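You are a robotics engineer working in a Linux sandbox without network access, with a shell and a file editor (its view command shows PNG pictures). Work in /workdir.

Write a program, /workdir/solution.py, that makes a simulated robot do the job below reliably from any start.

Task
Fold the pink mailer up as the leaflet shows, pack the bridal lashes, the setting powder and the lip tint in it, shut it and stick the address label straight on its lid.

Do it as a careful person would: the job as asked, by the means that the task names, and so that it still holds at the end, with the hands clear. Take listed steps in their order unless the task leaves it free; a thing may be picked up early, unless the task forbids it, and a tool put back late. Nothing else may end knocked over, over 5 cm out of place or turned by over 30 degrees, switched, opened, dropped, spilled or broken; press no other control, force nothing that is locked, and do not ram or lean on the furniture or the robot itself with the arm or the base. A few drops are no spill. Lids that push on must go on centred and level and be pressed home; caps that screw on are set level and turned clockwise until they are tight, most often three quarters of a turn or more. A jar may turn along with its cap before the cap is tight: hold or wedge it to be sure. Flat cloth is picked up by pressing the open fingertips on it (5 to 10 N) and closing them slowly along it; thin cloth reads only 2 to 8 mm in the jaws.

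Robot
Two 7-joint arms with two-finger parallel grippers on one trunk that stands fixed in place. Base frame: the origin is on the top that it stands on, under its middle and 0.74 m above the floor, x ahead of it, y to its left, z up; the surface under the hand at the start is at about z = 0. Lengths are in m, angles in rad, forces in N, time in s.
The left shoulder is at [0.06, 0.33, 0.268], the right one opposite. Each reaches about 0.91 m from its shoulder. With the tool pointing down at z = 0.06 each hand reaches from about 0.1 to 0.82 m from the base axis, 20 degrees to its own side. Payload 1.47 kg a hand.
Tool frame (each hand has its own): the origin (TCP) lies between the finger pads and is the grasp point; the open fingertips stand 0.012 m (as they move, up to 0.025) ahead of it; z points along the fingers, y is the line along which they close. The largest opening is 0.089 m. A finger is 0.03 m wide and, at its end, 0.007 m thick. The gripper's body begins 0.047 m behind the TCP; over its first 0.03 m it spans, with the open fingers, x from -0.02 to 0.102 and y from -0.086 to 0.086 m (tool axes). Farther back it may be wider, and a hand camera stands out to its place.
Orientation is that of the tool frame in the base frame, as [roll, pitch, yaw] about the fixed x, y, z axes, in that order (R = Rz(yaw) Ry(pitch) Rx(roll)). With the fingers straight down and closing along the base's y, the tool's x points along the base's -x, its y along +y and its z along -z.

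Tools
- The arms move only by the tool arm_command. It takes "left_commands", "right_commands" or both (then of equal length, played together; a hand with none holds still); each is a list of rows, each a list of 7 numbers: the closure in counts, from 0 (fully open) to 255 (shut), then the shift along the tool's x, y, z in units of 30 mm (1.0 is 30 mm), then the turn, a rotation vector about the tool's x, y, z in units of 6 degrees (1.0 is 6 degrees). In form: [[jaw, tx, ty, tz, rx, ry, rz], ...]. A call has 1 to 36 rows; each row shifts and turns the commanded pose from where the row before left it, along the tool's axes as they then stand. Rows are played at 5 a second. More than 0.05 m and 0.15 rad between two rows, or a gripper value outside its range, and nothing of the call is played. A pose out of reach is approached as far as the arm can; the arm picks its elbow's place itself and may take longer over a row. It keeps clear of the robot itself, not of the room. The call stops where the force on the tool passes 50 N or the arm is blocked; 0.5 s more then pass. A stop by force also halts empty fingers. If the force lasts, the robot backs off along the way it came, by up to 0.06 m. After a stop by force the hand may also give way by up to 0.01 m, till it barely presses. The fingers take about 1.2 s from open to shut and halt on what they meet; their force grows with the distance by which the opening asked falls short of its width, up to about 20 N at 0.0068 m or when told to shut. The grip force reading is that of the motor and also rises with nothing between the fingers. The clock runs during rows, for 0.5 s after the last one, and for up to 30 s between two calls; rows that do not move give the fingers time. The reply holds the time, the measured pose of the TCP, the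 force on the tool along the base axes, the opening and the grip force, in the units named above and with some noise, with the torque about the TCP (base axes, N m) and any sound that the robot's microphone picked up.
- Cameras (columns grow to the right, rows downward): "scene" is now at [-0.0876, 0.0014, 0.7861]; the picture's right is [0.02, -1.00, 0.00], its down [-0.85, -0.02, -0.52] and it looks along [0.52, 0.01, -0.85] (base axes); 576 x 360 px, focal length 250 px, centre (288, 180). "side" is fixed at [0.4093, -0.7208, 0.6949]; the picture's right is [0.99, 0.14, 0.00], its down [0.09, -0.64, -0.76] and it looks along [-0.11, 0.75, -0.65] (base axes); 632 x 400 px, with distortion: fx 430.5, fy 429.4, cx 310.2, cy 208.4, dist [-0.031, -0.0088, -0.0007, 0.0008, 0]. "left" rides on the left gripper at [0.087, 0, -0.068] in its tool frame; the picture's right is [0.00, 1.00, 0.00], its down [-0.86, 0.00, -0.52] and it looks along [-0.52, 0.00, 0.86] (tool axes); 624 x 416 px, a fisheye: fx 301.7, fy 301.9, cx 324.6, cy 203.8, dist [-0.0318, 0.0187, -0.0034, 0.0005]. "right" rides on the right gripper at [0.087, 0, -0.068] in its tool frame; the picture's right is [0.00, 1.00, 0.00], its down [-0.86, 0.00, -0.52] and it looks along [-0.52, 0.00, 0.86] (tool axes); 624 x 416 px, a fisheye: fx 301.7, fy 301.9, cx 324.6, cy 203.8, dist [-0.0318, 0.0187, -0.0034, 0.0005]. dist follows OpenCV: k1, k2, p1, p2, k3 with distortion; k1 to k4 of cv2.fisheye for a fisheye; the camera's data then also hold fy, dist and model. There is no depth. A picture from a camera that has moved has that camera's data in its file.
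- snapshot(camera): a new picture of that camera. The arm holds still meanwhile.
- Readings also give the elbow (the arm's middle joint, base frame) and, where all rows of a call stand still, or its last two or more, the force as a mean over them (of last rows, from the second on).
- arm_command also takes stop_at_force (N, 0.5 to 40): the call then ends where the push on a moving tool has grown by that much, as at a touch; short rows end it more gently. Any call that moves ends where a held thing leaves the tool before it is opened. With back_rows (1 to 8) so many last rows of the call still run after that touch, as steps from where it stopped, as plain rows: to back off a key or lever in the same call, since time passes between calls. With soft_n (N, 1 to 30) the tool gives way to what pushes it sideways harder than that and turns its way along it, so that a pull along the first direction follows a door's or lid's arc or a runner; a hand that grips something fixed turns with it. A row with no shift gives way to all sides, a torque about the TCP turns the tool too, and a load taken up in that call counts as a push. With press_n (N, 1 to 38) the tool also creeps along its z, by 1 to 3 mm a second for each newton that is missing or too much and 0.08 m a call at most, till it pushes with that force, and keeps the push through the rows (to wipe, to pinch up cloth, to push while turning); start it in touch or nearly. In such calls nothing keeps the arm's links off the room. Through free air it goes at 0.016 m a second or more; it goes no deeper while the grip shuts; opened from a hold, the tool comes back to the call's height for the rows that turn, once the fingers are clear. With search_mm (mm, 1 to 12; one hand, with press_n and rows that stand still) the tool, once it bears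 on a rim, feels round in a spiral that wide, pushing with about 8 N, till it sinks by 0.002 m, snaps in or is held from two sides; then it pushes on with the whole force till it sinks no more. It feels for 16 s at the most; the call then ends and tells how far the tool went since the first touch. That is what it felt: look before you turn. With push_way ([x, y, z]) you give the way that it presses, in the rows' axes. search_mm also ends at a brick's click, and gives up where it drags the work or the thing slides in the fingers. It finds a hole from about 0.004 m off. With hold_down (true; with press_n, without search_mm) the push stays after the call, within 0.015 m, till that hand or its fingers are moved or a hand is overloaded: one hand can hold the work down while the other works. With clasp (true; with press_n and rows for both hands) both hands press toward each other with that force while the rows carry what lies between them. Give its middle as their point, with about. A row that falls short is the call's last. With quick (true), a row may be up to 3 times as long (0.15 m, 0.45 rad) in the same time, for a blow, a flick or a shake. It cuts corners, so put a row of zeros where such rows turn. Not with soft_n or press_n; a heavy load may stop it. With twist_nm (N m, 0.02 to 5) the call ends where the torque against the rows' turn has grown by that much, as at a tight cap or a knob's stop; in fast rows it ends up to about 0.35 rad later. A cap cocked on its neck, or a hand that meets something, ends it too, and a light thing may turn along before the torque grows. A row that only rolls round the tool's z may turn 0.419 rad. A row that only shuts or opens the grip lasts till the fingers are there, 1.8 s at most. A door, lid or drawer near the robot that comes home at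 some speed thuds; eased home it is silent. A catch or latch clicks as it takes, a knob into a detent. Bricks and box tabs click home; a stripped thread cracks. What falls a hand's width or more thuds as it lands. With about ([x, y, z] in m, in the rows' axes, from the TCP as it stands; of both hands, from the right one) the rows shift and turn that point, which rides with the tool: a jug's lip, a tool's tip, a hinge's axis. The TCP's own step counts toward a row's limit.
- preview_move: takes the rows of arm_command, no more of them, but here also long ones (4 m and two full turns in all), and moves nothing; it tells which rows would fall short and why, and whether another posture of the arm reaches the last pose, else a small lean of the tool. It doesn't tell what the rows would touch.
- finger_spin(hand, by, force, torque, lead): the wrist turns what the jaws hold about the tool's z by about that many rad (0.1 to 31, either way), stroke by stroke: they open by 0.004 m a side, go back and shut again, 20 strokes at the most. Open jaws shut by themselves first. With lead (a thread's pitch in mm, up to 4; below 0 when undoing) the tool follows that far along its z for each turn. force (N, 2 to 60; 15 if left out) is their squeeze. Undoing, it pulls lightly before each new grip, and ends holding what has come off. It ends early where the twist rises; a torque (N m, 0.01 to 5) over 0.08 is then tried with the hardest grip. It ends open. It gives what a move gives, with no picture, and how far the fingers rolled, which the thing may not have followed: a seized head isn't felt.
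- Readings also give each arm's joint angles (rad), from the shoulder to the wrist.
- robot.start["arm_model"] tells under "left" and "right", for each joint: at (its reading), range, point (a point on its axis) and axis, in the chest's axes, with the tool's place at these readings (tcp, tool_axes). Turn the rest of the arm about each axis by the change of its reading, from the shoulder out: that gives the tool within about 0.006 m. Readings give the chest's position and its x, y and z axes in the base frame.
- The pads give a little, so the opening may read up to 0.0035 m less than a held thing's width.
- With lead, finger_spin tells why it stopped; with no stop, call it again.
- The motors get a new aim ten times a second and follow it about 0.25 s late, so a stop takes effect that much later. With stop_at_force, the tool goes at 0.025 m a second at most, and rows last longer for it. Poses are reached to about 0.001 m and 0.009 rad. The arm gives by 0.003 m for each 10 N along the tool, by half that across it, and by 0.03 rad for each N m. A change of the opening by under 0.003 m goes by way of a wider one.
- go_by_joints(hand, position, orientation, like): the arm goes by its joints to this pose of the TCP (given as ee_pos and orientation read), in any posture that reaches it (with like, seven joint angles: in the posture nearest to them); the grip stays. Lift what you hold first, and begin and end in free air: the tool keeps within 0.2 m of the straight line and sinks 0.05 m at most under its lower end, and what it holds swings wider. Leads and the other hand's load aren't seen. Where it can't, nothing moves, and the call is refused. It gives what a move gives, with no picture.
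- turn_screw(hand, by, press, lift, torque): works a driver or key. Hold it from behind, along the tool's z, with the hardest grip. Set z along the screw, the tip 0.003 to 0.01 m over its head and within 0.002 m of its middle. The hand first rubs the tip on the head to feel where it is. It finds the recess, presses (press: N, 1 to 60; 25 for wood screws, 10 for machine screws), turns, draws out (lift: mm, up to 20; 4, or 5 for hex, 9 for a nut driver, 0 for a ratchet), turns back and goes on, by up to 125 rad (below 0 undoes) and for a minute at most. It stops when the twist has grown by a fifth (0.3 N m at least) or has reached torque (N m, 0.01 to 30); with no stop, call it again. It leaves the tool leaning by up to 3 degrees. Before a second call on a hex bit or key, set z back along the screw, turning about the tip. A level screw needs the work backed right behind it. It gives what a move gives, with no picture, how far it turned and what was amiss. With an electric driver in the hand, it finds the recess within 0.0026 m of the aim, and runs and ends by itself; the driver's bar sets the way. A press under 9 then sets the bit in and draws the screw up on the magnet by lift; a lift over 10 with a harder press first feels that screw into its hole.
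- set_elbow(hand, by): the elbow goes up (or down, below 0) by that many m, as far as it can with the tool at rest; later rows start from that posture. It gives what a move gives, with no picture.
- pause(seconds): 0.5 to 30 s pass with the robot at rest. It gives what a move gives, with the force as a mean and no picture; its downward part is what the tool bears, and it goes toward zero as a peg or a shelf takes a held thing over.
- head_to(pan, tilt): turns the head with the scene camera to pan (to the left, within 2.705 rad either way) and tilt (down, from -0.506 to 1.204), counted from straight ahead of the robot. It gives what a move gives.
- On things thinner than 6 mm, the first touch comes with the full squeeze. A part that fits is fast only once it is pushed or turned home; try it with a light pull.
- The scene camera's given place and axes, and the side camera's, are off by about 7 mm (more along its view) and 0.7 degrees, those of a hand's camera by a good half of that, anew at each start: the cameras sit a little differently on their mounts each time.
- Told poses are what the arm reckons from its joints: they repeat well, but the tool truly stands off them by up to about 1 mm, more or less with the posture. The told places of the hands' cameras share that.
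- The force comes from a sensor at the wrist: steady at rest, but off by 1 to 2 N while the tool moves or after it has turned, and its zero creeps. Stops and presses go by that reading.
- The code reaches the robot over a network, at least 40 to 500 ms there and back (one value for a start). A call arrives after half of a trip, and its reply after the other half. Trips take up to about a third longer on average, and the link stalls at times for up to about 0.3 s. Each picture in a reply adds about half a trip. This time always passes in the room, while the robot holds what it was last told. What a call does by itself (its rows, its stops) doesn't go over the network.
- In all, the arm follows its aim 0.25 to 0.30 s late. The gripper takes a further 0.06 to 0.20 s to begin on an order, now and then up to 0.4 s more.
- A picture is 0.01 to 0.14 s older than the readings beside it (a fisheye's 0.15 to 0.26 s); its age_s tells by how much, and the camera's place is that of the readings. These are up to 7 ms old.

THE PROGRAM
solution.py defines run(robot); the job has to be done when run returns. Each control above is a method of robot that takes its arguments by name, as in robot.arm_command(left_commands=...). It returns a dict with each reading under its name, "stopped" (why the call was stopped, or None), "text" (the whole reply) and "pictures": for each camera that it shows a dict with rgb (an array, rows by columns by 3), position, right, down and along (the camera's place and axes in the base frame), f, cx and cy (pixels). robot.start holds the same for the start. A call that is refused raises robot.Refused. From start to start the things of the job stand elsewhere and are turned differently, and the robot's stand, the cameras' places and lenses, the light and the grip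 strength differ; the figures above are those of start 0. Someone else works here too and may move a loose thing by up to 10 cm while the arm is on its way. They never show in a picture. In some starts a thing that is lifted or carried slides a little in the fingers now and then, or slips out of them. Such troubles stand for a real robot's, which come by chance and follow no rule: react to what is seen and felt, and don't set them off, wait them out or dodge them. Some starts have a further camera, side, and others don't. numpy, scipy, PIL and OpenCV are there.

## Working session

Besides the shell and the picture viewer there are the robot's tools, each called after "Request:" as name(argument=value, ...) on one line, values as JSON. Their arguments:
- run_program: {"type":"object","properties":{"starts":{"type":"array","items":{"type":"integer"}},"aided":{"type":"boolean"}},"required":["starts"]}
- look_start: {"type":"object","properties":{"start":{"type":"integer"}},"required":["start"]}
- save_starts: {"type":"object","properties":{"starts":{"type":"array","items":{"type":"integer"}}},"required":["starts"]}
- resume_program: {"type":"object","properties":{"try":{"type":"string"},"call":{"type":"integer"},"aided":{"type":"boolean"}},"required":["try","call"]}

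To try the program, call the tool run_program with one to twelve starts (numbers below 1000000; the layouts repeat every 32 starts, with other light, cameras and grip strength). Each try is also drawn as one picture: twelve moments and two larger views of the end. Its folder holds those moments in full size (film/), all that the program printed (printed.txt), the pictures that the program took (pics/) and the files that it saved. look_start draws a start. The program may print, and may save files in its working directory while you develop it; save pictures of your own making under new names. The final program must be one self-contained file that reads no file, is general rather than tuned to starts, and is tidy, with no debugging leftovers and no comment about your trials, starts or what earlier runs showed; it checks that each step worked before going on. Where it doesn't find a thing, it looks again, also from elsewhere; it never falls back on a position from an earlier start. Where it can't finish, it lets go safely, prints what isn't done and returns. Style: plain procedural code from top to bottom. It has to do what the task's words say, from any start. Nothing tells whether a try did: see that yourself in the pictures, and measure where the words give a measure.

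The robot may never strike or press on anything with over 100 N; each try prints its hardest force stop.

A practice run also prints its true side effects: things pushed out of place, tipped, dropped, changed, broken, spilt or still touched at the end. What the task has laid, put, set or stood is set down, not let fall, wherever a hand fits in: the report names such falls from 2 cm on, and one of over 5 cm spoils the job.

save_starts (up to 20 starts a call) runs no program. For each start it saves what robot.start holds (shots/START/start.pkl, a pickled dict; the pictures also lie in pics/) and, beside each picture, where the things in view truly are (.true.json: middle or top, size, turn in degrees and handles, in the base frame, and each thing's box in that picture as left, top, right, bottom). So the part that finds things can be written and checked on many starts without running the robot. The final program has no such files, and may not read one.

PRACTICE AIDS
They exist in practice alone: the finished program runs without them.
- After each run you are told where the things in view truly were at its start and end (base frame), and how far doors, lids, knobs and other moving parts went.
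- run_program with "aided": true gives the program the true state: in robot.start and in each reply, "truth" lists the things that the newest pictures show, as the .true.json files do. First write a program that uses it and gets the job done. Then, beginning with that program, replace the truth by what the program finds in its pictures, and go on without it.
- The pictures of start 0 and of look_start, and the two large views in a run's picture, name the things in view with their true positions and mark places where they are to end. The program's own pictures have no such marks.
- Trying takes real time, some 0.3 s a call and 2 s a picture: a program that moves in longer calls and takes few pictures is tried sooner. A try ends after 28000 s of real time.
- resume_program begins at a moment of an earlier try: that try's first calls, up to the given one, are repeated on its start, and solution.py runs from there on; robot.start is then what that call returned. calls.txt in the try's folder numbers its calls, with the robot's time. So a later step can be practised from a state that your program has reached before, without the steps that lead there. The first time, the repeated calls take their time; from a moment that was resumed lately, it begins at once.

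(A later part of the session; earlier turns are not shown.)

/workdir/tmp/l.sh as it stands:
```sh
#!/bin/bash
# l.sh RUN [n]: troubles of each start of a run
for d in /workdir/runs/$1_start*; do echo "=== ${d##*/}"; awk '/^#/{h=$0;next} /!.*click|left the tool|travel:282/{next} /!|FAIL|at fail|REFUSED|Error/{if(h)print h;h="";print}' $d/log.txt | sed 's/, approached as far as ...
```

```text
truly, at the end (base frame, m): pink mailer middle [0.299, 0.003, 0.002], turned 95.0 degrees; bridal lashes middle [0.298, -0.001, 0.029], turned -86.0 degrees; pink mailer inside top [0.295, 0.002, 0.003], turned 95.0 degrees; setting powder middle [0.293, 0.0, 0.012], turned -176.0 degrees; lip tint middle [0.297, -0.001, 0.047], turned -85.0 degrees; address label middle [0.293, 0.01, 0.07], turned 96.0 degrees; pink mailer right wall top middle [0.291, 0.093, 0.07], turned to 92.5 degrees (shut 90.0, open 0.0); pink mailer left wall top middle [0.306, -0.087, 0.07], turned to 91.4 degrees (shut 90.0, open 0.0); pink mailer right outer wall middle [0.291, 0.096, 0.036], turned to 89.6 degrees (shut 90.0, open 0.0); pink mailer right front ear middle [0.32, 0.095, 0.035], turned to 89.5 degrees (shut 90.0, open 0.0); pink mailer right inner wall middle [0.292, 0.089, 0.037], turned to 86.9 degrees (shut 90.0, open 0.0); pink mailer right lid wing middle [0.29, 0.079, 0.044], turned to 102.5 degrees (shut 90.0, open 0.0); pink mailer left outer wall middle [0.307, -0.091, 0.036], turned to 89.6 degrees (shut 90.0, open 0.0); order tray middle [0.266, -0.347, 0.006], turned -172.0 degrees; pink mailer right back ear middle [0.263, 0.09, 0.034], turned to 89.5 degrees (shut 90.0, open 0.0); pink mailer left back ear middle [0.278, -0.089, 0.034], turned to 90.0 degrees (shut 90.0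, open 0.0)
truly, parts that move: pink mailer front wall turns from 90 (shut) to 0 (open) degrees: 0 at the start, 0 to 136.6 on the way, 89.2 at the end; pink mailer left front ear turns from 90 (shut) to 0 (open) degrees: -0 at the start, -3.8 to 166.4 on the way, 90 at the end; pink mailer right front ear turns from 90 (shut) to 0 (open) degrees: -0 at the start, -3.8 to 159.9 on the way, 89.5 at the end; pink mailer left outer wall turns from 90 (shut) to 0 (open) degrees: -0 at the start, -0 to 90.4 on the way, 89.6 at the end; pink mailer right outer wall turns from 90 (shut) to 0 (open) degrees: -0 at the start, -0 to 90.4 on the way, 89.6 at the end; pink mailer left wall top turns from 90 (shut) to 0 (open) degrees: -0 at the start, -0 to 92.2 on the way, 91.4 at the end; pink mailer right wall top turns from 90 (shut) to 0 (open) degrees: -0 at the start, -0 to 93.9 on the way, 92.5 at the end; pink mailer left inner wall turns from 90 (shut) to 0 (open) degrees: -0 at the start, -0 to 100.3 on the way, 88 at the end
The mailer is folded, packed, shut and labelled.

start 181: the program ran to its end; ended at 895 s after 421 calls; force stops 0; side effects: none; picture: runs/118_start181/film.png
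truly, at the start (base frame, m): pink mailer middle [0.295, -0.008, 0.002], turned 117.0 degrees; bridal lashes middle [0.375, -0.39, 0.013], turned 90.0 degrees; pink mailer inside top [0.292, -0.009, 0.003], turned 117.0 degrees; setting powder middle [0.219, -0.39, 0.013], turned 90.0 degrees; lip tint middle [0.297, -0.39, 0.014], turned 90.0 degrees; address label middle [0.398, 0.32, 0.076], turned 116.0 degrees; folded pyjama top middle [0.075, -0.622, 0.031], turned 90.0 degrees; pink mailer front wall middle [0.371, 0.032, 0.002], turned to 0.0 degrees (shut 90.0, open 0.0); folded pyjama top middle [0.078, -0.616, 0.01], turned 89.0 degrees; pink mailer left front ear middle [0.422, -0.069, 0.002], turned to -0.0 degrees (shut 90.0, open 0.0); pink mailer right front ear middle [0.318, 0.131, 0.002], turned to -0.0 degrees (shut 90.0, open 0.0); pink mailer left outer wall middle [0.354, -0.121, 0.002], turned to -0.0 degrees (shut 90.0, open 0.0); pink mailer left wall top middle [0.371, -0.155, 0.002], turned to -0.0 degrees (shut 90.0, open 0.0); pink mailer right outer wall middle [0.236, 0.106, 0.002], turned to -0.0 degrees (shut 90.0, open 0.0); label feeder middle [0.343, 0.294, 0.038], turned 116.0 degrees; pink mailer left inner wall middle [0.388, -0.188, 0.002], turned to -0.0 degrees (shut 90.0, open 0.0)
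truly, at the end (base frame, m): pink mailer middle [0.364, -0.062, 0.002], turned 115.0 degrees; bridal lashes middle [0.367, -0.073, 0.029], turned -64.0 degrees; pink mailer inside top [0.361, -0.063, 0.003], turned 115.0 degrees; setting powder middle [0.356, -0.066, 0.012], turned 115.0 degrees; address label middle [0.356, -0.056, 0.07], turned 116.0 degrees; label feeder middle [0.343, 0.294, 0.038], turned 116.0 degrees; pink mailer right wall top middle [0.326, 0.02, 0.07], turned to 92.3 degrees (shut 90.0, open 0.0); pink mailer left wall top middle [0.403, -0.143, 0.07], turned to 92.0 degrees (shut 90.0, open 0.0); pink mailer right front ear middle [0.352, 0.032, 0.035], turned to 89.6 degrees (shut 90.0, open 0.0); pink mailer left back ear middle [0.377, -0.155, 0.034], turned to 89.5 degrees (shut 90.0, open 0.0); order tray middle [0.295, -0.39, 0.006], turned 90.0 degrees; pink mailer right outer wall middle [0.324, 0.023, 0.036], turned to 89.6 degrees (shut 90.0, open 0.0); pink mailer left outer wall middle [0.404, -0.146, 0.036], turned to 89.6 degrees (shut 90.0, open 0.0); pink mailer right inner wall middle [0.327, 0.016, 0.037], turned to 87.1 degrees (shut 90.0, open 0.0); pink mailer right lid wing middle [0.329, 0.008, 0.043], turned to 100.1 degrees (shut 90.0, open 0.0); pink mailer left lid wing middle [0.395, -0.132, 0.044], turned to 102.5 degrees (shut 90.0, open 0.0)
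truly, parts that move: pink mailer front wall turns from 90 (shut) to 0 (open) degrees: 0 at the start, 0 to 137 on the way, 89.1 at the end; pink mailer left front ear turns from 90 (shut) to 0 (open) degrees: -0 at the start, -4.4 to 165.1 on the way, 89.5 at the end; pink mailer right front ear turns from 90 (shut) to 0 (open) degrees: -0 at the start, -4.4 to 157.6 on the way, 89.6 at the end; pink mailer left outer wall turns from 90 (shut) to 0 (open) degrees: -0 at the start, -0 to 90.5 on the way, 89.6 at the end; pink mailer left wall top turns from 90 (shut) to 0 (open) degrees: -0 at the start, -0 to 94.1 on the way, 92 at the end; pink mailer right outer wall turns from 90 (shut) to 0 (open) degrees: -0 at the start, -0 to 90.4 on the way, 89.6 at the end; pink mailer left inner wall turns from 90 (shut) to 0 (open) degrees: -0 at the start, -0 to 98.6 on the way, 87.4 at the end; pink mailer left back ear turns from 90 (shut) to 0 (open) degrees: 0 at the start, -72.4 to 166.2 on the way, 89.5 at the end
The mailer is folded, packed, shut and labelled.

start 182: the program ran to its end; ended at 767 s after 418 calls; force stops 0; side effects: none; picture: runs/118_start182/film.png
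truly, at the start (base frame, m): pink mailer middle [0.315, -0.001, 0.002], turned 60.0 degrees; bridal lashes middle [0.375, -0.39, 0.013], turned 90.0 degrees; pink mailer inside top [0.311, 0.001, 0.003], turned 60.0 degrees; setting powder middle [0.219, -0.39, 0.013], turned 90.0 degrees; lip tint middle [0.297, -0.39, 0.014], turned 90.0 degrees; address label middle [0.382, 0.285, 0.076], turned 94.0 degrees; folded pyjama top middle [0.075, -0.622, 0.031], turned 90.0 degrees; folded pyjama top middle [0.078, -0.616, 0.01], turned 89.0 degrees; pink mailer right front ear middle [0.444, 0.054, 0.002], turned to -0.0 degrees (shut 90.0, open 0.0); pink mailer front wall middle [0.389, -0.044, 0.002], turned to 0.0 degrees (shut 90.0, open 0.0); pink mailer right outer wall middle [0.379, 0.109, 0.002], turned to -0.0 degrees (shut 90.0, open 0.0); pink mailer right wall top middle [0.398, 0.142, 0.002], turned to -0.0 degrees (shut 90.0, open 0.0); pink mailer right inner wall middle [0.416, 0.174, 0.002], turned to -0.0 degrees (shut 90.0, open 0.0); pink mailer left front ear middle [0.332, -0.141, 0.002], turned to -0.0 degrees (shut 90.0, open 0.0); pink mailer right back ear middle [0.298, 0.138, 0.002], turned to 0.0 degrees (shut 90.0, open 0.0); pink mailer back wall middle [0.24, 0.042, 0.002], turned to -0.0 degrees (shut 90.0, open 0.0)
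truly, at the end (base frame, m): pink mailer middle [0.362, -0.059, 0.002], turned 115.0 degrees; bridal lashes middle [0.36, -0.061, 0.029], turned -65.0 degrees; pink mailer inside top [0.359, -0.061, 0.003], turned 115.0 degrees; setting powder middle [0.355, -0.063, 0.012], turned 115.0 degrees; lip tint middle [0.36, -0.061, 0.047], turned -65.0 degrees; address label middle [0.356, -0.053, 0.07], turned 115.0 degrees; label feeder middle [0.321, 0.281, 0.038], turned 94.0 degrees; pink mailer left wall top middle [0.4, -0.141, 0.071], turned to 90.8 degrees (shut 90.0, open 0.0); pink mailer right wall top middle [0.325, 0.023, 0.07], turned to 92.7 degrees (shut 90.0, open 0.0); pink mailer right front ear middle [0.351, 0.035, 0.035], turned to 89.5 degrees (shut 90.0, open 0.0); pink mailer left back ear middle [0.374, -0.153, 0.034], turned to 89.9 degrees (shut 90.0, open 0.0); order tray middle [0.295, -0.39, 0.006], turned 90.0 degrees; pink mailer left outer wall middle [0.401, -0.144, 0.036], turned to 89.6 degrees (shut 90.0, open 0.0); pink mailer right outer wall middle [0.323, 0.026, 0.036], turned to 89.6 degrees (shut 90.0, open 0.0); pink mailer left lid wing middle [0.392, -0.13, 0.044], turned to 102.4 degrees (shut 90.0, open 0.0); pink mailer left inner wall middle [0.398, -0.138, 0.037], turned to 88.6 degrees (shut 90.0, open 0.0)
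truly, parts that move: pink mailer right front ear turns from 90 (shut) to 0 (open) degrees: -0 at the start, -5.5 to 160 on the way, 89.5 at the end; pink mailer front wall turns from 90 (shut) to 0 (open) degrees: 0 at the start, 0 to 137.7 on the way, 89.1 at the end; pink mailer right outer wall turns from 90 (shut) to 0 (open) degrees: -0 at the start, -0 to 90.4 on the way, 89.6 at the end; pink mailer right wall top turns from 90 (shut) to 0 (open) degrees: -0 at the start, -0 to 94 on the way, 92.7 at the end; pink mailer right inner wall turns from 90 (shut) to 0 (open) degrees: -0 at the start, -0 to 108.4 on the way, 86.7 at the end; pink mailer left front ear turns from 90 (shut) to 0 (open) degrees: -0 at the start, -5.5 to 163.5 on the way, 89.8 at the end; pink mailer right back ear turns from 90 (shut) to 0 (open) degrees: 0 at the start, -68.5 to 167.5 on the way, 89.7 at the end; pink mailer back wall turns from 90 (shut) to 0 (open) degrees: -0 at the start, -0 to 159.5 on the way, 91.1 at the end
The mailer is folded, packed, shut and labelled.

start 183: the program ran to its end; ended at 1127 s after 515 calls; force stops 0; side effects: none; picture: runs/118_start183/film.png
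truly, at the start (base frame, m): pink mailer middle [0.122, -0.159, 0.002], turned -108.0 degrees; bridal lashes middle [0.025, 0.19, 0.013], turned -90.0 degrees; pink mailer inside top [0.126, -0.16, 0.003], turned -108.0 degrees; setting powder middle [0.181, 0.19, 0.013], turned -90.0 degrees; lip tint middle [0.103, 0.19, 0.014], turned -90.0 degrees; address label middle [0.057, -0.494, 0.076], turned -82.0 degrees; leaflet middle [0.528, -0.112, 0.133], turned -81.0 degrees; pink mailer left lid wing middle [0.316, -0.109, 0.002], turned to 0.0 degrees (shut 90.0, open 0.0); pink mailer tuck flap middle [0.361, -0.236, 0.002], turned to -0.0 degrees (shut 90.0, open 0.0); pink mailer left back ear middle [0.237, -0.078, 0.002], turned to 0.0 degrees (shut 90.0, open 0.0); pink mailer lid middle [0.284, -0.211, 0.002], turned to -0.0 degrees (shut 90.0, open 0.0); pink mailer right lid wing middle [0.25, -0.313, 0.002], turned to 0.0 degrees (shut 90.0, open 0.0); pyjama top middle [0.629, 0.206, 0.035], its own corners (two of the hem, then the upper outer ends) [[0.653, 0.147, 0.001], [0.606, 0.197, 0.001], [0.639, 0.312, 0.001], [0.668, 0.231, 0.001]], the middle of its top edge [0.65, 0.222, 0.077], 17% lying open; pink mailer left inner wall middle [0.184, 0.034, 0.002], turned to -0.0 degrees (shut 90.0, open 0.0); pink mailer left wall top middle [0.173, -0.001, 0.002], turned to -0.0 degrees (shut 90.0, open 0.0); pink mailer back wall middle [0.204, -0.185, 0.002], turned to -0.0 degrees (shut 90.0, open 0.0)
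truly, at the end (base frame, m): pink mailer middle [0.243, -0.017, 0.002], turned 38.0 degrees; bridal lashes middle [0.237, -0.014, 0.029], turned 38.0 degrees; pink mailer inside top [0.24, -0.014, 0.003], turned 38.0 degrees; setting powder middle [0.236, -0.006, 0.012], turned -53.0 degrees; lip tint middle [0.235, -0.016, 0.047], turned 37.0 degrees; address label middle [0.233, -0.018, 0.07], turned 37.0 degrees; pink mailer right wall top middle [0.314, 0.039, 0.071], turned to 90.6 degrees (shut 90.0, open 0.0); pink mailer right back ear middle [0.296, 0.061, 0.034], turned to 89.5 degrees (shut 90.0, open 0.0); pink mailer left wall top middle [0.171, -0.072, 0.07], turned to 92.7 degrees (shut 90.0, open 0.0); pink mailer left front ear middle [0.189, -0.095, 0.035], turned to 89.5 degrees (shut 90.0, open 0.0); pink mailer right lid wing middle [0.303, 0.032, 0.043], turned to 100.0 degrees (shut 90.0, open 0.0); pink mailer right outer wall middle [0.316, 0.041, 0.036], turned to 89.6 degrees (shut 90.0, open 0.0); pink mailer right inner wall middle [0.311, 0.036, 0.037], turned to 88.8 degrees (shut 90.0, open 0.0); folded pyjama top middle [0.325, 0.422, 0.031], turned -90.0 degrees; pink mailer front wall middle [0.275, -0.058, 0.036], turned to 89.1 degrees (shut 90.0, open 0.0); order tray middle [0.105, 0.19, 0.006], turned -90.0 degrees
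truly, parts that move: pink mailer left lid wing turns from 90 (shut) to 0 (open) degrees: 0 at the start, -0.3 to 172 on the way, 99.6 at the end; pink mailer tuck flap turns from 90 (shut) to 0 (open) degrees: -0 at the start, -27 to 114.6 on the way, 88.1 at the end; pink mailer left back ear turns from 90 (shut) to 0 (open) degrees: 0 at the start, -69.9 to 166.6 on the way, 89.5 at the end; pink mailer lid turns from 90 (shut) to 0 (open) degrees: -0 at the start, -69.8 to 91.5 on the way, 91.5 at the end; pink mailer right lid wing turns from 90 (shut) to 0 (open) degrees: 0 at the start, 0 to 172 on the way, 100 at the end; pink mailer left inner wall turns from 90 (shut) to 0 (open) degrees: -0 at the start, -0 to 109.8 on the way, 86.7 at the end; pink mailer left wall top turns from 90 (shut) to 0 (open) degrees: -0 at the start, -0 to 93.7 on the way, 92.7 at the end; pink mailer back wall turns from 90 (shut) to 0 (open) degrees: -0 at the start, -0.1 to 159.8 on the way, 91.1 at the end
The mailer is folded, packed, shut and labelled.
```

```bash
cd /workdir; tmp/l.sh 118 10 | cut -c1-200; grep -h "  line" runs/118_*/log.txt | cut -c1-60 | paste - - - | cut -c1-190
```

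```text
=== 118_start172
The mailer is folded, packed, shut and labelled.
=== 118_start173
The mailer is folded, packed, shut and labelled.
=== 118_start174
The mailer is folded, packed, shut and labelled.
=== 118_start175
The mailer is folded, packed, shut and labelled.
=== 118_start176
The mailer is folded, packed, shut and labelled.
=== 118_start177
The mailer is folded, packed, shut and labelled.
=== 118_start178
The mailer is folded, packed, shut and labelled.
=== 118_start179
The mailer is folded, packed, shut and labelled.
=== 118_start180
The mailer is folded, packed, shut and labelled.
=== 118_start181
The mailer is folded, packed, shut and labelled.
=== 118_start182
The mailer is folded, packed, shut and labelled.
=== 118_start183
The mailer is folded, packed, shut and labelled.
  line 2.6,-0.2 ('2.5,4.1,109,0.4,18', [0.096, 0.121]) fw=89	  line 5.7,2.2 ('9,6.9,70,1.4,3', [0.069, 0.072]) l=92/93 ll	  line 5.4,1.7 ('9,6.9,70,1.4,3', [0.069, 0.072]) fw=89/90 b
  line 2.4,0.3 ('2,3,108,0.9,18', [0.096, 0.121]) fw=89/90 b	  line 4.8,1.1 ('8.7,5.6,70,1.9,3', [0.069, 0.071]) l=92/90 	  line 4.5,1.7 ('8.7,5.6,70,1.9,3', [0.069, 0.071]) fw=89/90
  line 1.3,-0.7 ('3.7,2.2,110,-0.3,18', [0.098, 0.122]) fw=8	  line 3.7,2 ('9.7,4.4,70,2.7,3', [0.069, 0.071]) l=92/90 ll	  line 3.7,2 ('9.7,4.4,70,2.7,3', [0.069, 0.071]) fw=89/90 b
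  line 5.7,0.2 ('3.6,5.1,107,-0.5,18', [0.095, 0.119]) fw=89	  line 5.9,1.8 ('9,5.5,70,1.5,3', [0.069, 0.072]) l=92/92 ll	  line 5.7,1.4 ('9,5.5,70,1.5,3', [0.069, 0.071]) fw=89/90 b
  line 3.2,0.8 ('0.6,4.4,108,1.9,18', [0.095, 0.12]) fw=89/9	  line 2.8,0.8 ('-5.8,4.1,70,0.9,3', [0.069, 0.071]) l=92/91	  line 2.7,0.7 ('-5.8,4.1,70,0.9,3', [0.069, 0.071]) fw=89/9
  line 5,0.2 ('1.2,4.4,109,-0.7,18', [0.096, 0.121]) fw=89/9	  line 4.8,0 ('7.5,4.8,70,0.3,3', [0.069, 0.072]) l=92/91 ll	  line 5,0.3 ('7.5,4.8,70,0.3,3', [0.069, 0.071]) fw=89/90 b
  line 0.6,0 ('0.6,2.9,108,0.1,18', [0.096, 0.12]) fw=89/90 	  line 1.8,-1.3 ('-7.2,3.7,70,-1.9,3', [0.069, 0.071]) l=92/	  line 1.9,-1.6 ('-7.2,3.7,70,-1.9,3', [0.069, 0.071]) fw=89
  line 3.4,-0.1 ('-0.4,4.9,108,0.2,18', [0.096, 0.121]) fw=8	  line 2.2,-0.8 ('-4.6,3.4,70,-0.8,3', [0.069, 0.072]) l=92/	  line 1.9,-0.8 ('-4.6,3.4,70,-0.8,3', [0.069, 0.071]) fw=89
  line 4.9,0.7 ('2.8,4.3,110,0.3,18', [0.097, 0.122]) fw=89/	  line 4.5,1.6 ('11.9,4.5,70,1.3,3', [0.069, 0.071]) l=92/89	  line 4,0.8 ('11.9,4.5,70,1.3,3', [0.069, 0.071]) fw=89/90 
  line 4.8,0.7 ('2.9,4.4,109,-0.5,18', [0.096, 0.121]) fw=89	  line 4.9,1.2 ('9.6,4.6,70,1.5,3', [0.069, 0.071]) l=92/90 	  line 5,0.9 ('9.6,4.6,70,1.5,3', [0.069, 0.071]) fw=89/90 b
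  line 1.1,0.1 ('2.6,2.1,110,0.3,17', [0.098, 0.123]) fw=89/	  line 2.4,1.2 ('8.4,2.8,70,1.3,3', [0.069, 0.071]) l=92/90 	  line 2.2,1.4 ('8.4,2.8,70,1.3,3', [0.069, 0.071]) fw=89/90
  line 3,0.3 ('-2.5,5.4,108,1,18', [0.096, 0.121]) fw=89/90 	  line 3.9,-0.9 ('-8.3,6.1,70,-1,3', [0.069, 0.071]) l=92/91	  line 3.5,-1.1 ('-8.3,6.1,70,-1,3', [0.069, 0.071]) fw=89/9
```

```bash
cd /workdir && python3 dev/mk.py final && wc -l solution.py && grep -nE "truth|open\(|pickle|imwrite|dbg|debug" solution.py; python3 -m py_compile solution.py && echo ok; diff -rq dev dev_118
```

```text
1555 solution.py
ok
```

```bash
cd /workdir && cp solution.py old/solution_118_final.py && sed -n 1,560p solution.py
```

```text
import re
from collections import defaultdict
from contextlib import suppress

import cv2
import numpy as np
from scipy import ndimage
from scipy.spatial.transform import Rotation

HANDS = ('left', 'right')
SIDES = (1, -1)
LEFTWARD = {'left': 1, 'right': -1}
SHOULDER = {'left': np.array([60.0, 330.0, 268.0]), 'right': np.array([60.0, -330.0, 268.0])}
FINGERS_DOWN = np.diag([1.0, -1.0, -1.0])
UP = np.array([0.0, 0.0, 1.0])
OPEN = 88.8
TIP = (0, 0, 25)
LID_SAG = -33
ROOM_CORNER = np.array([-500, -800, 0])
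FRONT_CREASE, BACK_CREASE = np.array([0, -51.5, 1.5]), np.array([0, 51.5, 1.5])
# Balls that cover a hand: centre in the tool's frame, radius, and the share of the opening by which each moves aside.
HAND_BALLS = np.array([(0, 0, 8, 20, 0.4), (0, 0, 8, 20, -0.4), (0, 30, -35, 25, 0.3), (0, -30, -35, 25, -0.3), (0, 0, -75, 52, 0),
                       (-35, 0, -100, 30, 0), (89, 0, -80, 28, 0), (0, 0, -160, 45, 0), (0, 0, -240, 55, 0)])
POWDER, LASHES, TINT, LABEL = 'setting powder', 'bridal lashes', 'lip tint', 'address label'
ITEMS = (POWDER, LASHES, TINT)
SIZE = {POWDER: (56, 56, 17), LASHES: (100, 50, 17), TINT: (105, 24, 19), LABEL: (89, 44, 0)}
TOP = {POWDER: 21, LASHES: 21, TINT: 23, LABEL: 76}

S = {'aim': {}, 'gap': {}, 'table': {}, 'things': {}, 'room': np.full((1, 1, 1), 99.0), 'packed': [], 'clicked': False,
     'carrier': None, 'load': None, 'labeller': None, 'slant': 0, 'retreat': None, 'reviewed': None}
M = defaultdict(float)


class Failed(Exception):
    pass


def expect(condition, trouble):
    if not condition:
        raise Failed(trouble)


# ---------------------------------------------------------------- geometry

def turn(axis, degrees):
    if isinstance(axis, str):
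        axis = np.eye(3)['xyz'.index(axis)]
    return cv2.Rodrigues(np.radians(degrees) * np.array(axis, float))[0]


def heading(degrees):
    return np.array([np.cos(np.radians(degrees)), np.sin(np.radians(degrees)), 0.0])


def bearing(vector):
    return np.degrees(np.arctan2(vector[..., 1], vector[..., 0]))


def wrap(degrees, period=360):
    return (degrees + period / 2) % period - period / 2


def mailer_place():
    return np.array([M['x'], M['y'], M['yaw']])


def mailer_axes():
    return turn('z', M['yaw'])


def to_base(points):
    return np.asarray(points, float) @ mailer_axes().T + (M['x'], M['y'], 0)


def to_mailer(points):
    return (np.asarray(points, float) - (M['x'], M['y'], 0)) @ mailer_axes()


def squared(yaw):
    """The nearest yaw at which the mailer lies square across the robot's front."""
    return yaw - wrap(yaw - 90, 180)


def hand_on(side):
    """The hand on the mailer's right (+1) or left (-1)."""
    return 'left' if side * heading(M['yaw'])[1] > 0 else 'right'


def side_of(hand):
    return 1 if hand_on(1) == hand else -1


def partner(hand):
    return HANDS[hand == 'left']


def nearer_hand(name):
    return HANDS[int(S['things'][name][0][1] < 0)]


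def tool(azimuth, pitch=0, roll=0):
    """Tool axes with the camera toward the azimuth; pitch swings the fingers that way, roll to its left."""
    return turn('z', azimuth) @ FINGERS_DOWN @ turn('y', pitch) @ turn('x', roll)


def at(point, axes, spot=TIP):
    """The pose that puts a spot of the tool on a point of the mailer's frame."""
    axes = mailer_axes() @ axes
    return to_base(point) - axes @ np.array(spot, float), axes


def swung(where, pivot, axis, degrees):
    """A pose turned about an axis of the mailer's frame."""
    rotation = mailer_axes() @ turn(axis, degrees) @ mailer_axes().T
    return to_base(pivot) + rotation @ (where[0] - to_base(pivot)), rotation @ where[1]


def ahead(gap):
    """How far the fingertips stand ahead of the TCP at an opening."""
    return np.sqrt(55 ** 2 - (gap / 2 - 9) ** 2) - 29.3


# ---------------------------------------------------------------- motion

def note(reply):
    S['reply'] = reply
    S['clicked'] |= 'click' in reply.get('text', '')
    return reply


def pose(hand):
    reply = S['reply']
    return 1000 * np.array(reply[hand + '_ee_pos']), Rotation.from_euler('xyz', reply[hand + '_orientation']).as_matrix()


def force(hand):
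    return np.array(S['reply'].get(hand + '_mean force', S['reply'][hand + '_force']))


def opening(hand):
    return 1000 * S['reply'][hand + '_opening']


def wait(seconds):
    note(S['robot'].pause(seconds=seconds))


def line(start, end, step=45.0, swing=0.14):
    shift = end[0] - start[0]
    spin = Rotation.from_matrix(start[1].T @ end[1]).as_rotvec()
    count = max(1, int(np.ceil(max(np.linalg.norm(shift) / step, np.linalg.norm(spin) / swing) - 1e-6)))
    return [(start[0] + shift * k / count, start[1] @ Rotation.from_rotvec(spin * k / count).as_matrix(), *end[2:])
            for k in range(1, count + 1)]


def way_back(hand, path):
    """The way that a stopped hand came, backward from where it stands."""
    reached = np.argmin([abs(balls(where[:2]) - balls(pose(hand))).sum() for where in path])
    return path[:max(reached, 1)][::-1]


def play(ways, step=45.0, **options):
    """Moves the hands through their waypoints (position, axes[, opening]). Tells whether they got through."""
    paths, starts, S['retreat'] = {}, dict(S['aim']), None
    for hand, way in ways.items():
        paths[hand], gap = [], S['gap'][hand]
        for start, end in zip([S['aim'][hand]] + way, way):
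            gap = end[2] if len(end) > 2 else gap
            paths[hand] += line(start, (*end[:2], gap), step)
    first = 0
    while first < (length := max(len(path) for path in paths.values())):
        commands = {}
        for hand, path in paths.items():
            rows = commands[hand + '_commands'] = []
            for k in range(first, min(length, first + 36)):
                position, axes, S['gap'][hand] = path[min(k, len(path) - 1)]
                before, frame = S['aim'][hand]
                rows.append([float(np.clip(255 * (1 - S['gap'][hand] / OPEN), 0, 255))]
                            + (frame.T @ (position - before) / 30).tolist()
                            + (Rotation.from_matrix(frame.T @ axes).as_rotvec(degrees=True) / 6).tolist())
                S['aim'][hand] = (position, axes)
        reply = note(S['robot'].arm_command(**commands, **options))
        cut = re.search(r'(?:stopped|out of reach).*?row (\d+)', reply['text'])
        first += int(cut.group(1)) if cut else 36
        if cut or reply['stopped']:
            settle(*HANDS if reply['stopped'] else paths)
            if 'left the tool' not in reply['text']:
                S['retreat'] = {hand: way_back(hand, [starts[hand]] + path[:first]) for hand, path in paths.items()}
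                return False
            for hand, path in paths.items():
                path[first:first + 1] = [where for end in path[first:first + 1] for where in line(S['aim'][hand], end)]
        elif 'press_n' in options:
            for hand in paths:
                S['aim'][hand] = shifted(pose(hand), -force(hand) / [2, 2, 3])
    return True


def move(ways, **options):
    expect(play(ways, **options), 'a hand was stopped on its way')


def shifted(where, by):
    return where[0] + np.array(by, float), where[1]


def nudge(hand, by, **options):
    return play({hand: [shifted(S['aim'][hand], by)]}, **options)


def settle(*hands):
    """Takes the measured pose of hands in free air as their aim."""
    for hand in hands:
        S['aim'][hand] = pose(hand)


def wrist(where):
    return where[0] - 247 * where[1][:, 2]


def twist_and_lean(hand, where):
    """Splits an attitude into a turn about the vertical, within the wrist's range, and a lean."""
    along = where[1][:, 2]
    axis = np.cross(-UP, along)
    lean = axis / (np.linalg.norm(axis) + 1e-12) * np.arccos(np.clip(-along[2], -1, 1))
    ways = [where[0] - SHOULDER[hand], wrist(where) - SHOULDER[hand], Rotation.from_rotvec(-lean).apply(where[1][:, 0])]
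    return np.unwrap(bearing(np.array(ways)) + (0, 17 * LEFTWARD[hand], 0), period=360)[-1], lean


def balls(where):
    return where[0] + (HAND_BALLS[:, :3] + HAND_BALLS[:, 4:] * (0, sum(where[2:]), 0)) @ where[1].T


def clearance(points):
    return ndimage.map_coordinates(S['room'], np.moveaxis(points - ROOM_CORNER, -1, 0) / 10, order=1, mode='nearest')


def spare_reach(hand, wrists):
    distance = np.linalg.norm(wrists - SHOULDER[hand], axis=-1)
    apart = np.linalg.norm((wrists - SHOULDER[partner(hand)])[..., :2], axis=-1)
    past_trunk = np.maximum(wrists[..., 0] - 72, LEFTWARD[hand] * wrists[..., 1])
    return np.minimum.reduce([distance - 222, 655 - distance, apart - 240, past_trunk])


def spare(hand, where):
    return min(spare_reach(hand, wrist(where)), *clearance(balls(where)) - HAND_BALLS[:, 3])


def clear_of(other, where):
    """The pose, shifted level as far as it takes to keep clear of the other hand."""
    away = (balls(where) - balls(other)).mean(0) * [1, 1, 0]
    for shift in range(0, 150, 5):
        moved = shifted(where, shift * away / np.linalg.norm(away))
        if (np.linalg.norm(balls(moved)[:, None] - balls(other), axis=2) - HAND_BALLS[:, 3] - HAND_BALLS[:, 3:4]).min() > 25:
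            break
    return moved


def route(hand, goal, height, other=None):
    """Waypoints up to a height that clears the mailer, across round the arm's own base, and down to the goal."""
    start, foot = S['aim'][hand], SHOULDER[hand] * [1, 1, 0]
    ends = [np.hstack([where[0] - foot, bearing(where[0] - foot), *twist_and_lean(hand, where)]) for where in (start, goal)]
    wound = ends[0][3] + LEFTWARD[hand] * np.clip(np.degrees(S['reply'][hand + '_joint angles'][6]), -90, 90)
    ends[0][4] = wound + wrap(ends[0][4] - wound)
    change, nearest = ends[1] - ends[0], min(225, *(np.hypot(*end[:2]) for end in ends))
    count = max(np.linalg.norm(change[:3]) / 42, abs(change[3]) / 10, np.linalg.norm([np.radians(change[4]), *change[5:]]) / 0.13)
    card = to_base(np.vstack([outline[1] for outline in folded(M).values()]))
    across = []
    for x, y, z, way, twist, *lean in np.linspace(*ends, 2 + int(count)):
        where = foot + max(np.hypot(x, y), nearest) * heading(way) + z * UP, Rotation.from_rotvec(lean).as_matrix() @ tool(twist)
        for centre, radius in zip(balls(where), HAND_BALLS[:, 3] + 10):
            under = card[np.linalg.norm((card - centre)[:, :2], axis=1) < radius, 2]
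            height = max(height, under.max(initial=0) + radius + z - centre[2])
        across.append(where)
    across = [(np.maximum(position, (-np.inf, -np.inf, height)), axes) for position, axes in across]
    for k, where in enumerate(across[1:-1], 1):
        out = heading(bearing(where[0] - foot))
        where = shifted(where, out * max(range(-120, 81, 10), key=lambda by: min(spare(hand, shifted(where, by * out)), 15) - abs(by) / 8))
        across[k] = clear_of(other, where) if other else where
    return across[:1] + [(*where, *goal[2:]) for where in across[1:]] + [goal]


def elbow_swing(hand):
    """How far the elbow stands off the upright plane through shoulder and wrist."""
    return abs((1000 * np.array(S['reply'][hand + '_elbow']) - SHOULDER[hand]) @ heading(bearing(wrist(pose(hand)) - SHOULDER[hand]) + 90))


def raise_elbow(hand, swing=130):
    if elbow_swing(hand) > swing and abs(S['reply'][hand + '_joint angles'][2]) < 1.4:
        note(S['robot'].set_elbow(hand=hand, by=0.3))


def travel(goals, height=130):
    idle = [S['aim'][hand] for hand in HANDS if hand not in goals]
    done = play({hand: route(hand, goal, height, *idle) for hand, goal in goals.items()})
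    settle(*goals)
    expect(done, 'an arm could not get to its place')
    for hand in goals:
        raise_elbow(hand)


def straighten(hand):
    """Untwists an arm whose upper link or wrist has wound round on the way."""
    joints = S['reply'][hand + '_joint angles']
    if abs(joints[2]) > 0.6 or joints[5] < 0 or elbow_swing(hand) > 80:
        position, axes = pose(hand)
        radial = np.radians(bearing(wrist((position, axes)) - SHOULDER[hand]))
        twist, mirror = radial - np.radians(twist_and_lean(hand, (position, axes))[0]), -LEFTWARD[hand]
        like = [mirror * radial, joints[1] * np.cos(joints[2]), 0, joints[3], 0, abs(joints[5]), mirror * twist]
        with suppress(S['robot'].Refused):
            note(S['robot'].go_by_joints(hand=hand, position=(position / 1000).tolist(), like=like,
                                         orientation=Rotation.from_matrix(axes).as_euler('xyz').tolist()))
        settle(hand)


def hold(hand, against=(0, 0, 0), push=30):
    """Presses the card down under the fingertips, by stages, leaning against the push to come."""
    wanted, stiffness = np.clip(force(hand), -3, 3) + mailer_axes() @ against + push * UP, 3
    for _ in range(16):
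        excess = force(hand) - wanted
        if abs(excess).max() < 3.5:
            break
        step = np.clip(excess / (4, 4, stiffness), -2.5, 2.5)
        move({hand: [shifted(S['aim'][hand], step)] * 3})
        if step[2] < -2:
            stiffness = max(stiffness, (wanted + excess - force(hand))[2] / step[2])
    expect(excess[2] > -push / 2, 'the fingers found nothing to press on')


def let_up(hand, by=20):
    play({hand: [shifted(pose(hand), UP * by)]})
    settle(hand)


# ---------------------------------------------------------------- the mailer's shape

def panel(parent, hinge, axis, corners, mirror=False):
    """A panel of the flat blank: the panel it hangs on, its crease, and its outline on three layers of the card."""
    corners = np.array(corners + [(-x, y) for x, y in corners[::-1]] * mirror, float)
    edge = np.vstack([np.linspace(a, b, int(np.linalg.norm(b - a) // 28) + 1, endpoint=False)
                      for a, b in zip(corners, np.roll(corners, -1, 0))])
    return parent, np.r_[hinge, 1.5], np.r_[axis, 0], np.array([np.c_[edge, np.full(len(edge), z)] for z in (0.2, 1.5, 2.8)])


def blank():
    panels = {'base': panel(None, (0, 51.5), (-1, 0), [(93.3, -51.5), (93.3, 51.5)], True),
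              'front': panel('base', (0, -51.5), (-1, 0), [(90, -51.5), (90, -120.3), (10, -120.3), (5, -112)], True),
              'back': panel('base', (0, 51.5), (1, 0), [(90, 51.5), (90, 120.4)], True),
              'lid': panel('back', (0, 120.4), (1, 0), [(82, 120.4), (82, 220.1)], True),
              'tuck': panel('lid', (0, 220.1), (1, 0), [(77, 220.1), (77, 262), (70.5, 275.5), (57, 282)], True)}
    for name, parent, corners in (('wing', 'lid', [(82, 122), (120, 141), (141, 165), (141, 192), (82, 212)]),
                                  ('front ear', 'front', [(90, -55.5), (135.5, -55.5), (135.5, -101), (111, -117), (90, -117)]),
                                  ('back ear', 'back', [(90, 55.5), (135.5, 55.5), (135.5, 101), (111, 117), (90, 117)]),
                                  ('outer', 'base', [(93.3, -53), (162.3, -53), (162.3, 53), (93.3, 53)]),
                                  ('top', 'outer', [(162.3, -50), (169.3, -50), (169.3, 50), (162.3, 50)]),
                                  ('inner', 'top', [(169.3, -49.2), (236.4, -46.1), (236.4, 46.1), (169.3, 49.2)])):
        for side in SIDES:
            panels[name, side] = panel(parent if parent in panels else (parent, side), (side * corners[0][0], 0), (0, -side),
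                                       [(side * x, y) for x, y in corners])
    return panels


PANELS = blank()


def folded(state):
    """Each panel's outline in the mailer's frame, with the creases bent as the state says."""
    frames, outlines = {None: (np.eye(3), np.zeros(3))}, {}
    for name, (parent, hinge, axis, outline) in PANELS.items():
        axes, origin = frames[parent]
        bent = axes @ turn(axis, state.get(name, 0))
        frames[name] = bent, origin + (axes - bent) @ hinge
        outlines[name] = outline @ bent.T + frames[name][1]
    return outlines


# ---------------------------------------------------------------- seeing

def view_of(camera, picture):
    """A picture with its redness, blueness and brightness against the table's green, and how pink each pixel is."""
    logs = np.log(cv2.GaussianBlur(picture['rgb'].astype(np.float32), (0, 0), 0.7) + 8)
    red, blue, light = logs[..., 0] - logs[..., 1], logs[..., 2] - logs[..., 1], logs[..., 1]
    if camera not in S['table']:
        greenish = (light > 4.3) & (np.maximum(red, blue) < 0.04) & (red + blue < -0.12)
        counts, reds, blues = np.histogram2d(red[greenish], blue[greenish], 100, [(-0.4, 0.1)] * 2)
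        peak = np.unravel_index(cv2.GaussianBlur(counts, (0, 0), 2).argmax(), counts.shape)
        S['table'][camera] = float(reds[peak[0]]), float(blues[peak[1]]), float(np.percentile(light[greenish], 70))
    red, blue, light = (layer - table for layer, table in zip((red, blue, light), S['table'][camera]))
    pinkness = np.minimum(red / 0.44, (red + 2 * blue) / 0.74)
    ground = (light > -1.45) & ((pinkness < 0.14) | (blue < 0.02) & (red < 0.26))
    known = cv2.morphologyEx(np.uint8(ground | (pinkness > 0.7) & (light + red > -1.3)), cv2.MORPH_OPEN, np.ones((2, 2)))
    known = cv2.morphologyEx(known, cv2.MORPH_CLOSE, np.ones((7, 7)))
    if camera in HANDS:
        known[int(picture['cy'] + 0.55 * picture['f']):] = 0
    return dict(picture, camera=camera, red=red, blue=blue, light=light, known=np.float32(known),
                pink=np.clip((pinkness - 0.25) / 0.5, 0, 1), green=(light > -1.45) & (np.hypot(red, blue) < 0.08))


def camera_pose(view, state):
    """A view's place and axes. The state holds how far each camera sits off what is told."""
    error = np.array([state.get((view['camera'], k), 0) for k in range(6)])
    axes = np.array([view['right'], view['down'], view['along']]).T
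    return 1000 * np.array(view['position']) + axes @ error[:3], axes @ turn(error[3:], 0.2)


def project(view, points, state=M):
    """The pixels of points of the base frame."""
    place, axes = camera_pose(view, state)
    seen = (points - place) @ axes
    if view.get('model') == 'fisheye':
        radius = np.hypot(seen[..., 0], seen[..., 1]) + 1e-9
        angle = np.arctan2(radius, seen[..., 2])
        scale = angle * np.polyval([*view['dist'][::-1], 1], angle ** 2) / radius
    else:
        scale = 1 / np.maximum(seen[..., 2], 1)
    return seen[..., :2] * scale[..., None] * (view['f'], view.get('fy', view['f'])) + (view['cx'], view['cy'])


def cast(view, pixels, height):
    """Where the rays of pixels meet a level plane."""
    place, axes = camera_pose(view, M)
    flat = (pixels - np.array([view['cx'], view['cy']], float)) / (view['f'], view.get('fy', view['f']))
    if view.get('model') == 'fisheye':
        flat = cv2.fisheye.undistortPoints(flat[None], np.eye(3), np.array(view['dist'], float))[0]
    rays = np.c_[flat, np.ones(len(flat))] @ axes.T
    return place + rays * (height - place[2]) / np.minimum(rays[:, 2:], -0.05)


def from_above(view, layer, centre, reach, cell):
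    """A layer of a view as a square map of the level plane about a point: x along its columns, y along its rows."""
    steps = np.arange(-reach, reach + cell / 2, cell)
    pixels = project(view, np.stack(np.meshgrid(steps, steps, 0.0), -1)[:, :, 0] + centre).astype(np.float32)
    return cv2.remap(np.float32(layer), pixels, None, cv2.INTER_LINEAR)


def silhouette(view, state):
    outlines = [layer for outline in folded(state).values() for layer in outline]
    pixels = project(view, np.vstack(outlines) @ turn('z', state['yaw']).T + (state['x'], state['y'], 0), state)
    image = np.zeros(2 * np.array(view['pink'].shape), np.uint8)
    for polygon in np.split(np.int32(np.clip(pixels, -2000, 2000) * 32 + 8.5), np.cumsum([len(o) for o in outlines])[:-1]):
        cv2.fillPoly(image, [polygon], 255, cv2.LINE_8, 4)
    return cv2.resize(image, None, fx=0.5, fy=0.5, interpolation=cv2.INTER_AREA) / np.float32(255)


def misfit(view, state, blur):
    wrong = (silhouette(view, state) - view['pink']) * view['known']
    return cv2.GaussianBlur(cv2.resize(wrong, None, fx=1 / blur, fy=1 / blur, interpolation=cv2.INTER_AREA), (0, 0), 1).ravel()


def fit(views, doubts, blurs=(16, 8, 4, 2)):
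    """Adjusts the doubted entries of M, each with its likely error, till the mailer's outline matches the views."""
    keys, firmness = list(doubts), 1 / np.array(list(doubts.values()), float) ** 2
    prior = np.array([M[key] for key in keys])
    for blur in blurs:
        for _ in range(8):
            normal, pull = np.diag(firmness), firmness * (prior - [M[key] for key in keys])
            for view in views:
                wrong = misfit(view, M, blur)
                slopes = np.zeros((len(keys), len(wrong)), np.float32)
                for k, key in enumerate(keys):
                    if key[0] not in S['table'] or key[0] == view['camera']:
                        more, less = (misfit(view, {**M, key: M[key] + step * blur}, blur) for step in (0.35, -0.35))
                        slopes[k] = (more - less) / (0.7 * blur)
                weighed = slopes * (blur ** 3 / 4 / (1 + 40 / blur * wrong ** 2))
                normal, pull = normal + weighed @ slopes.T, pull - weighed @ wrong
            change = np.clip(np.linalg.solve(normal, pull), -1.5 * blur, 1.5 * blur)
            for key, by in zip(keys, change):
                M[key] += by
            M['lid'] = max(M['lid'], LID_SAG)
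            if abs(change).max() < 0.3 * blur:
                break


def find_blank(view):
    """Sets the flat blank's place from one wide view."""
    centre, cell = np.array([220.0, 0, 3]), 6
    evidence = from_above(view, (2 * view['pink'] - 1) * view['known'], centre, 600, cell)
    matches = []
    for yaw in range(-180, 180, 5):
        shape = np.zeros((105, 105), np.float32)
        for outline in folded({}).values():
            cv2.fillPoly(shape, [np.int32((outline[0] @ turn('z', yaw).T)[:, :2] / cell + 52.5)], 1)
        _, score, _, corner = cv2.minMaxLoc(cv2.matchTemplate(evidence, 2 * shape - cv2.dilate(shape, np.ones((7, 7))), cv2.TM_CCORR))
        matches.append((score / shape.sum(), *(centre[:2] - 600 + cell * (np.array(corner) + 52)), yaw))
    score, M['x'], M['y'], M['yaw'] = max(matches)
    return score


def colour_of(view, name, slack):
    red, blue, light = view['red'], view['blue'], view['light']
    return np.uint8({POWDER: (light < 1.2 * slack - 0.6) & (red > 0) & (red < 0.42 + slack / 2) & (blue < 0.3),
                     LASHES: (red < slack / 3 - 0.12) & (blue > -0.05) & (blue < 0.24),
                     TINT: (red > 0.15) & (blue > 0.3 - slack / 3) & (blue > 0.8 * red),
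                     LABEL: (light > -0.1 - slack) & (red + blue > 0.1) & (red > -0.05) & (red < 0.29)}[name])


def shows(view, name, centre):
    return from_above(view, colour_of(view, name, 0.15), centre, SIZE[name][1] / 2, 2).mean() > 0.25


def patches(view, name, top):
    """Each patch with a thing's colour and about its size, as points of the plane of its top."""
    for slack in (-0.25, 0, 0.25):
        coloured = cv2.morphologyEx(colour_of(view, name, slack), cv2.MORPH_CLOSE, np.ones((3, 3)))
        for contour in cv2.findContours(coloured, cv2.RETR_LIST, cv2.CHAIN_APPROX_NONE)[0]:
            if cv2.contourArea(contour, oriented=True) > -60:
                continue
            rim = cast(view, contour[:, 0], top)
            if 40 < np.ptp(rim, axis=0).max() < 150:
                filled = from_above(view, cv2.drawContours(0 * coloured, [contour], 0, 1, -1), rim.mean(0), 80, 1) > 0.5
                smooth = cv2.morphologyEx(np.uint8(filled), cv2.MORPH_OPEN, cv2.getStructuringElement(cv2.MORPH_ELLIPSE, (15, 15)))
                if smooth.any():
                    yield rim.mean(0) + np.pad(np.argwhere(smooth.T) - 80, ((0, 0), (0, 1)))


def sightings(view, name, top):
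    """The likeness, top centre and yaw of each patch that may be the thing. A label has its feeder to its left."""
    for points in patches(view, name, top):
        centre, sides, yaw = cv2.minAreaRect(np.float32(points[:, :2]))
        centre, yaw = np.r_[centre, top], yaw + 90 * (sides[0] < sides[1])
        wrong = np.r_[np.sort(sides)[::-1] - SIZE[name][:2], 60 * (1 - len(points) / np.prod(sides))]
        sight = 1000 * np.array(view['position']) - centre
        likeness = np.exp(-wrong @ wrong / (90 if name == LABEL else 250)) * sight[2] / np.linalg.norm(sight)
        if name == LABEL:
            slate = (view['light'] < -0.25) & (view['blue'] > 0.05) & (view['blue'] < 0.28) & (view['red'] < 0.25)
            backing, yaw = max((from_above(view, slate, centre + 60 * heading(way + 90), 24, 4).mean(), way) for way in (yaw, yaw + 180))
            likeness *= backing
        if likeness > 0.15:
            yield likeness, centre, yaw


def find(views, name, top, near=None):
    """The top centre and yaw of a thing as the views back them best, or None."""
    seen = [sighting for view in views for sighting in sightings(view, name, top)]
    backing = [sum(other[0] * np.exp(-np.linalg.norm(other[1] - centre) / 15) for other in seen)
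               * (1 if near is None else np.exp(-np.sum((centre - near)[:2] ** 2) / 250 ** 2)) for _, centre, _ in seen]
    return seen[np.argmax(backing)][1:] if max(backing, default=0) > 0.3 else None


def look(*cameras):
    wait(0.5)
    return [view_of(camera, S['robot'].snapshot(camera=camera)['pictures'][camera]) for camera in cameras]


def bareness(views):
    """The share of the mailer's silhouette that isn't pink."""
    covered = [cv2.erode(silhouette(view, M), np.ones((4, 4))) * view['known'] for view in views]
    return sum((part * (1 - view['pink'])).sum() for part, view in zip(covered, views)) / (sum(part.sum() for part in covered) + 1)


def locate(*creases, guesses=()):
    """Looks where the mailer lies now and how far the named creases are bent; searches wider if it isn't as expected."""
    views, before = look(*HANDS, 'scene'), dict(M)
    knowns = [view['known'] for view in views]

    def refit(doubts, blurs):
        if S['packed'] and M['lid'] < 80:
            stack = to_base([(x, y, z) for x in (-56, 56) for y in (-28, 36) for z in (3, 74)])
            for view, known in zip(views, knowns):
                view['known'] = cv2.fillConvexPoly(known.copy(), cv2.convexHull(np.int32(project(view, stack))), 0)
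        fit(views, doubts, blurs)
```

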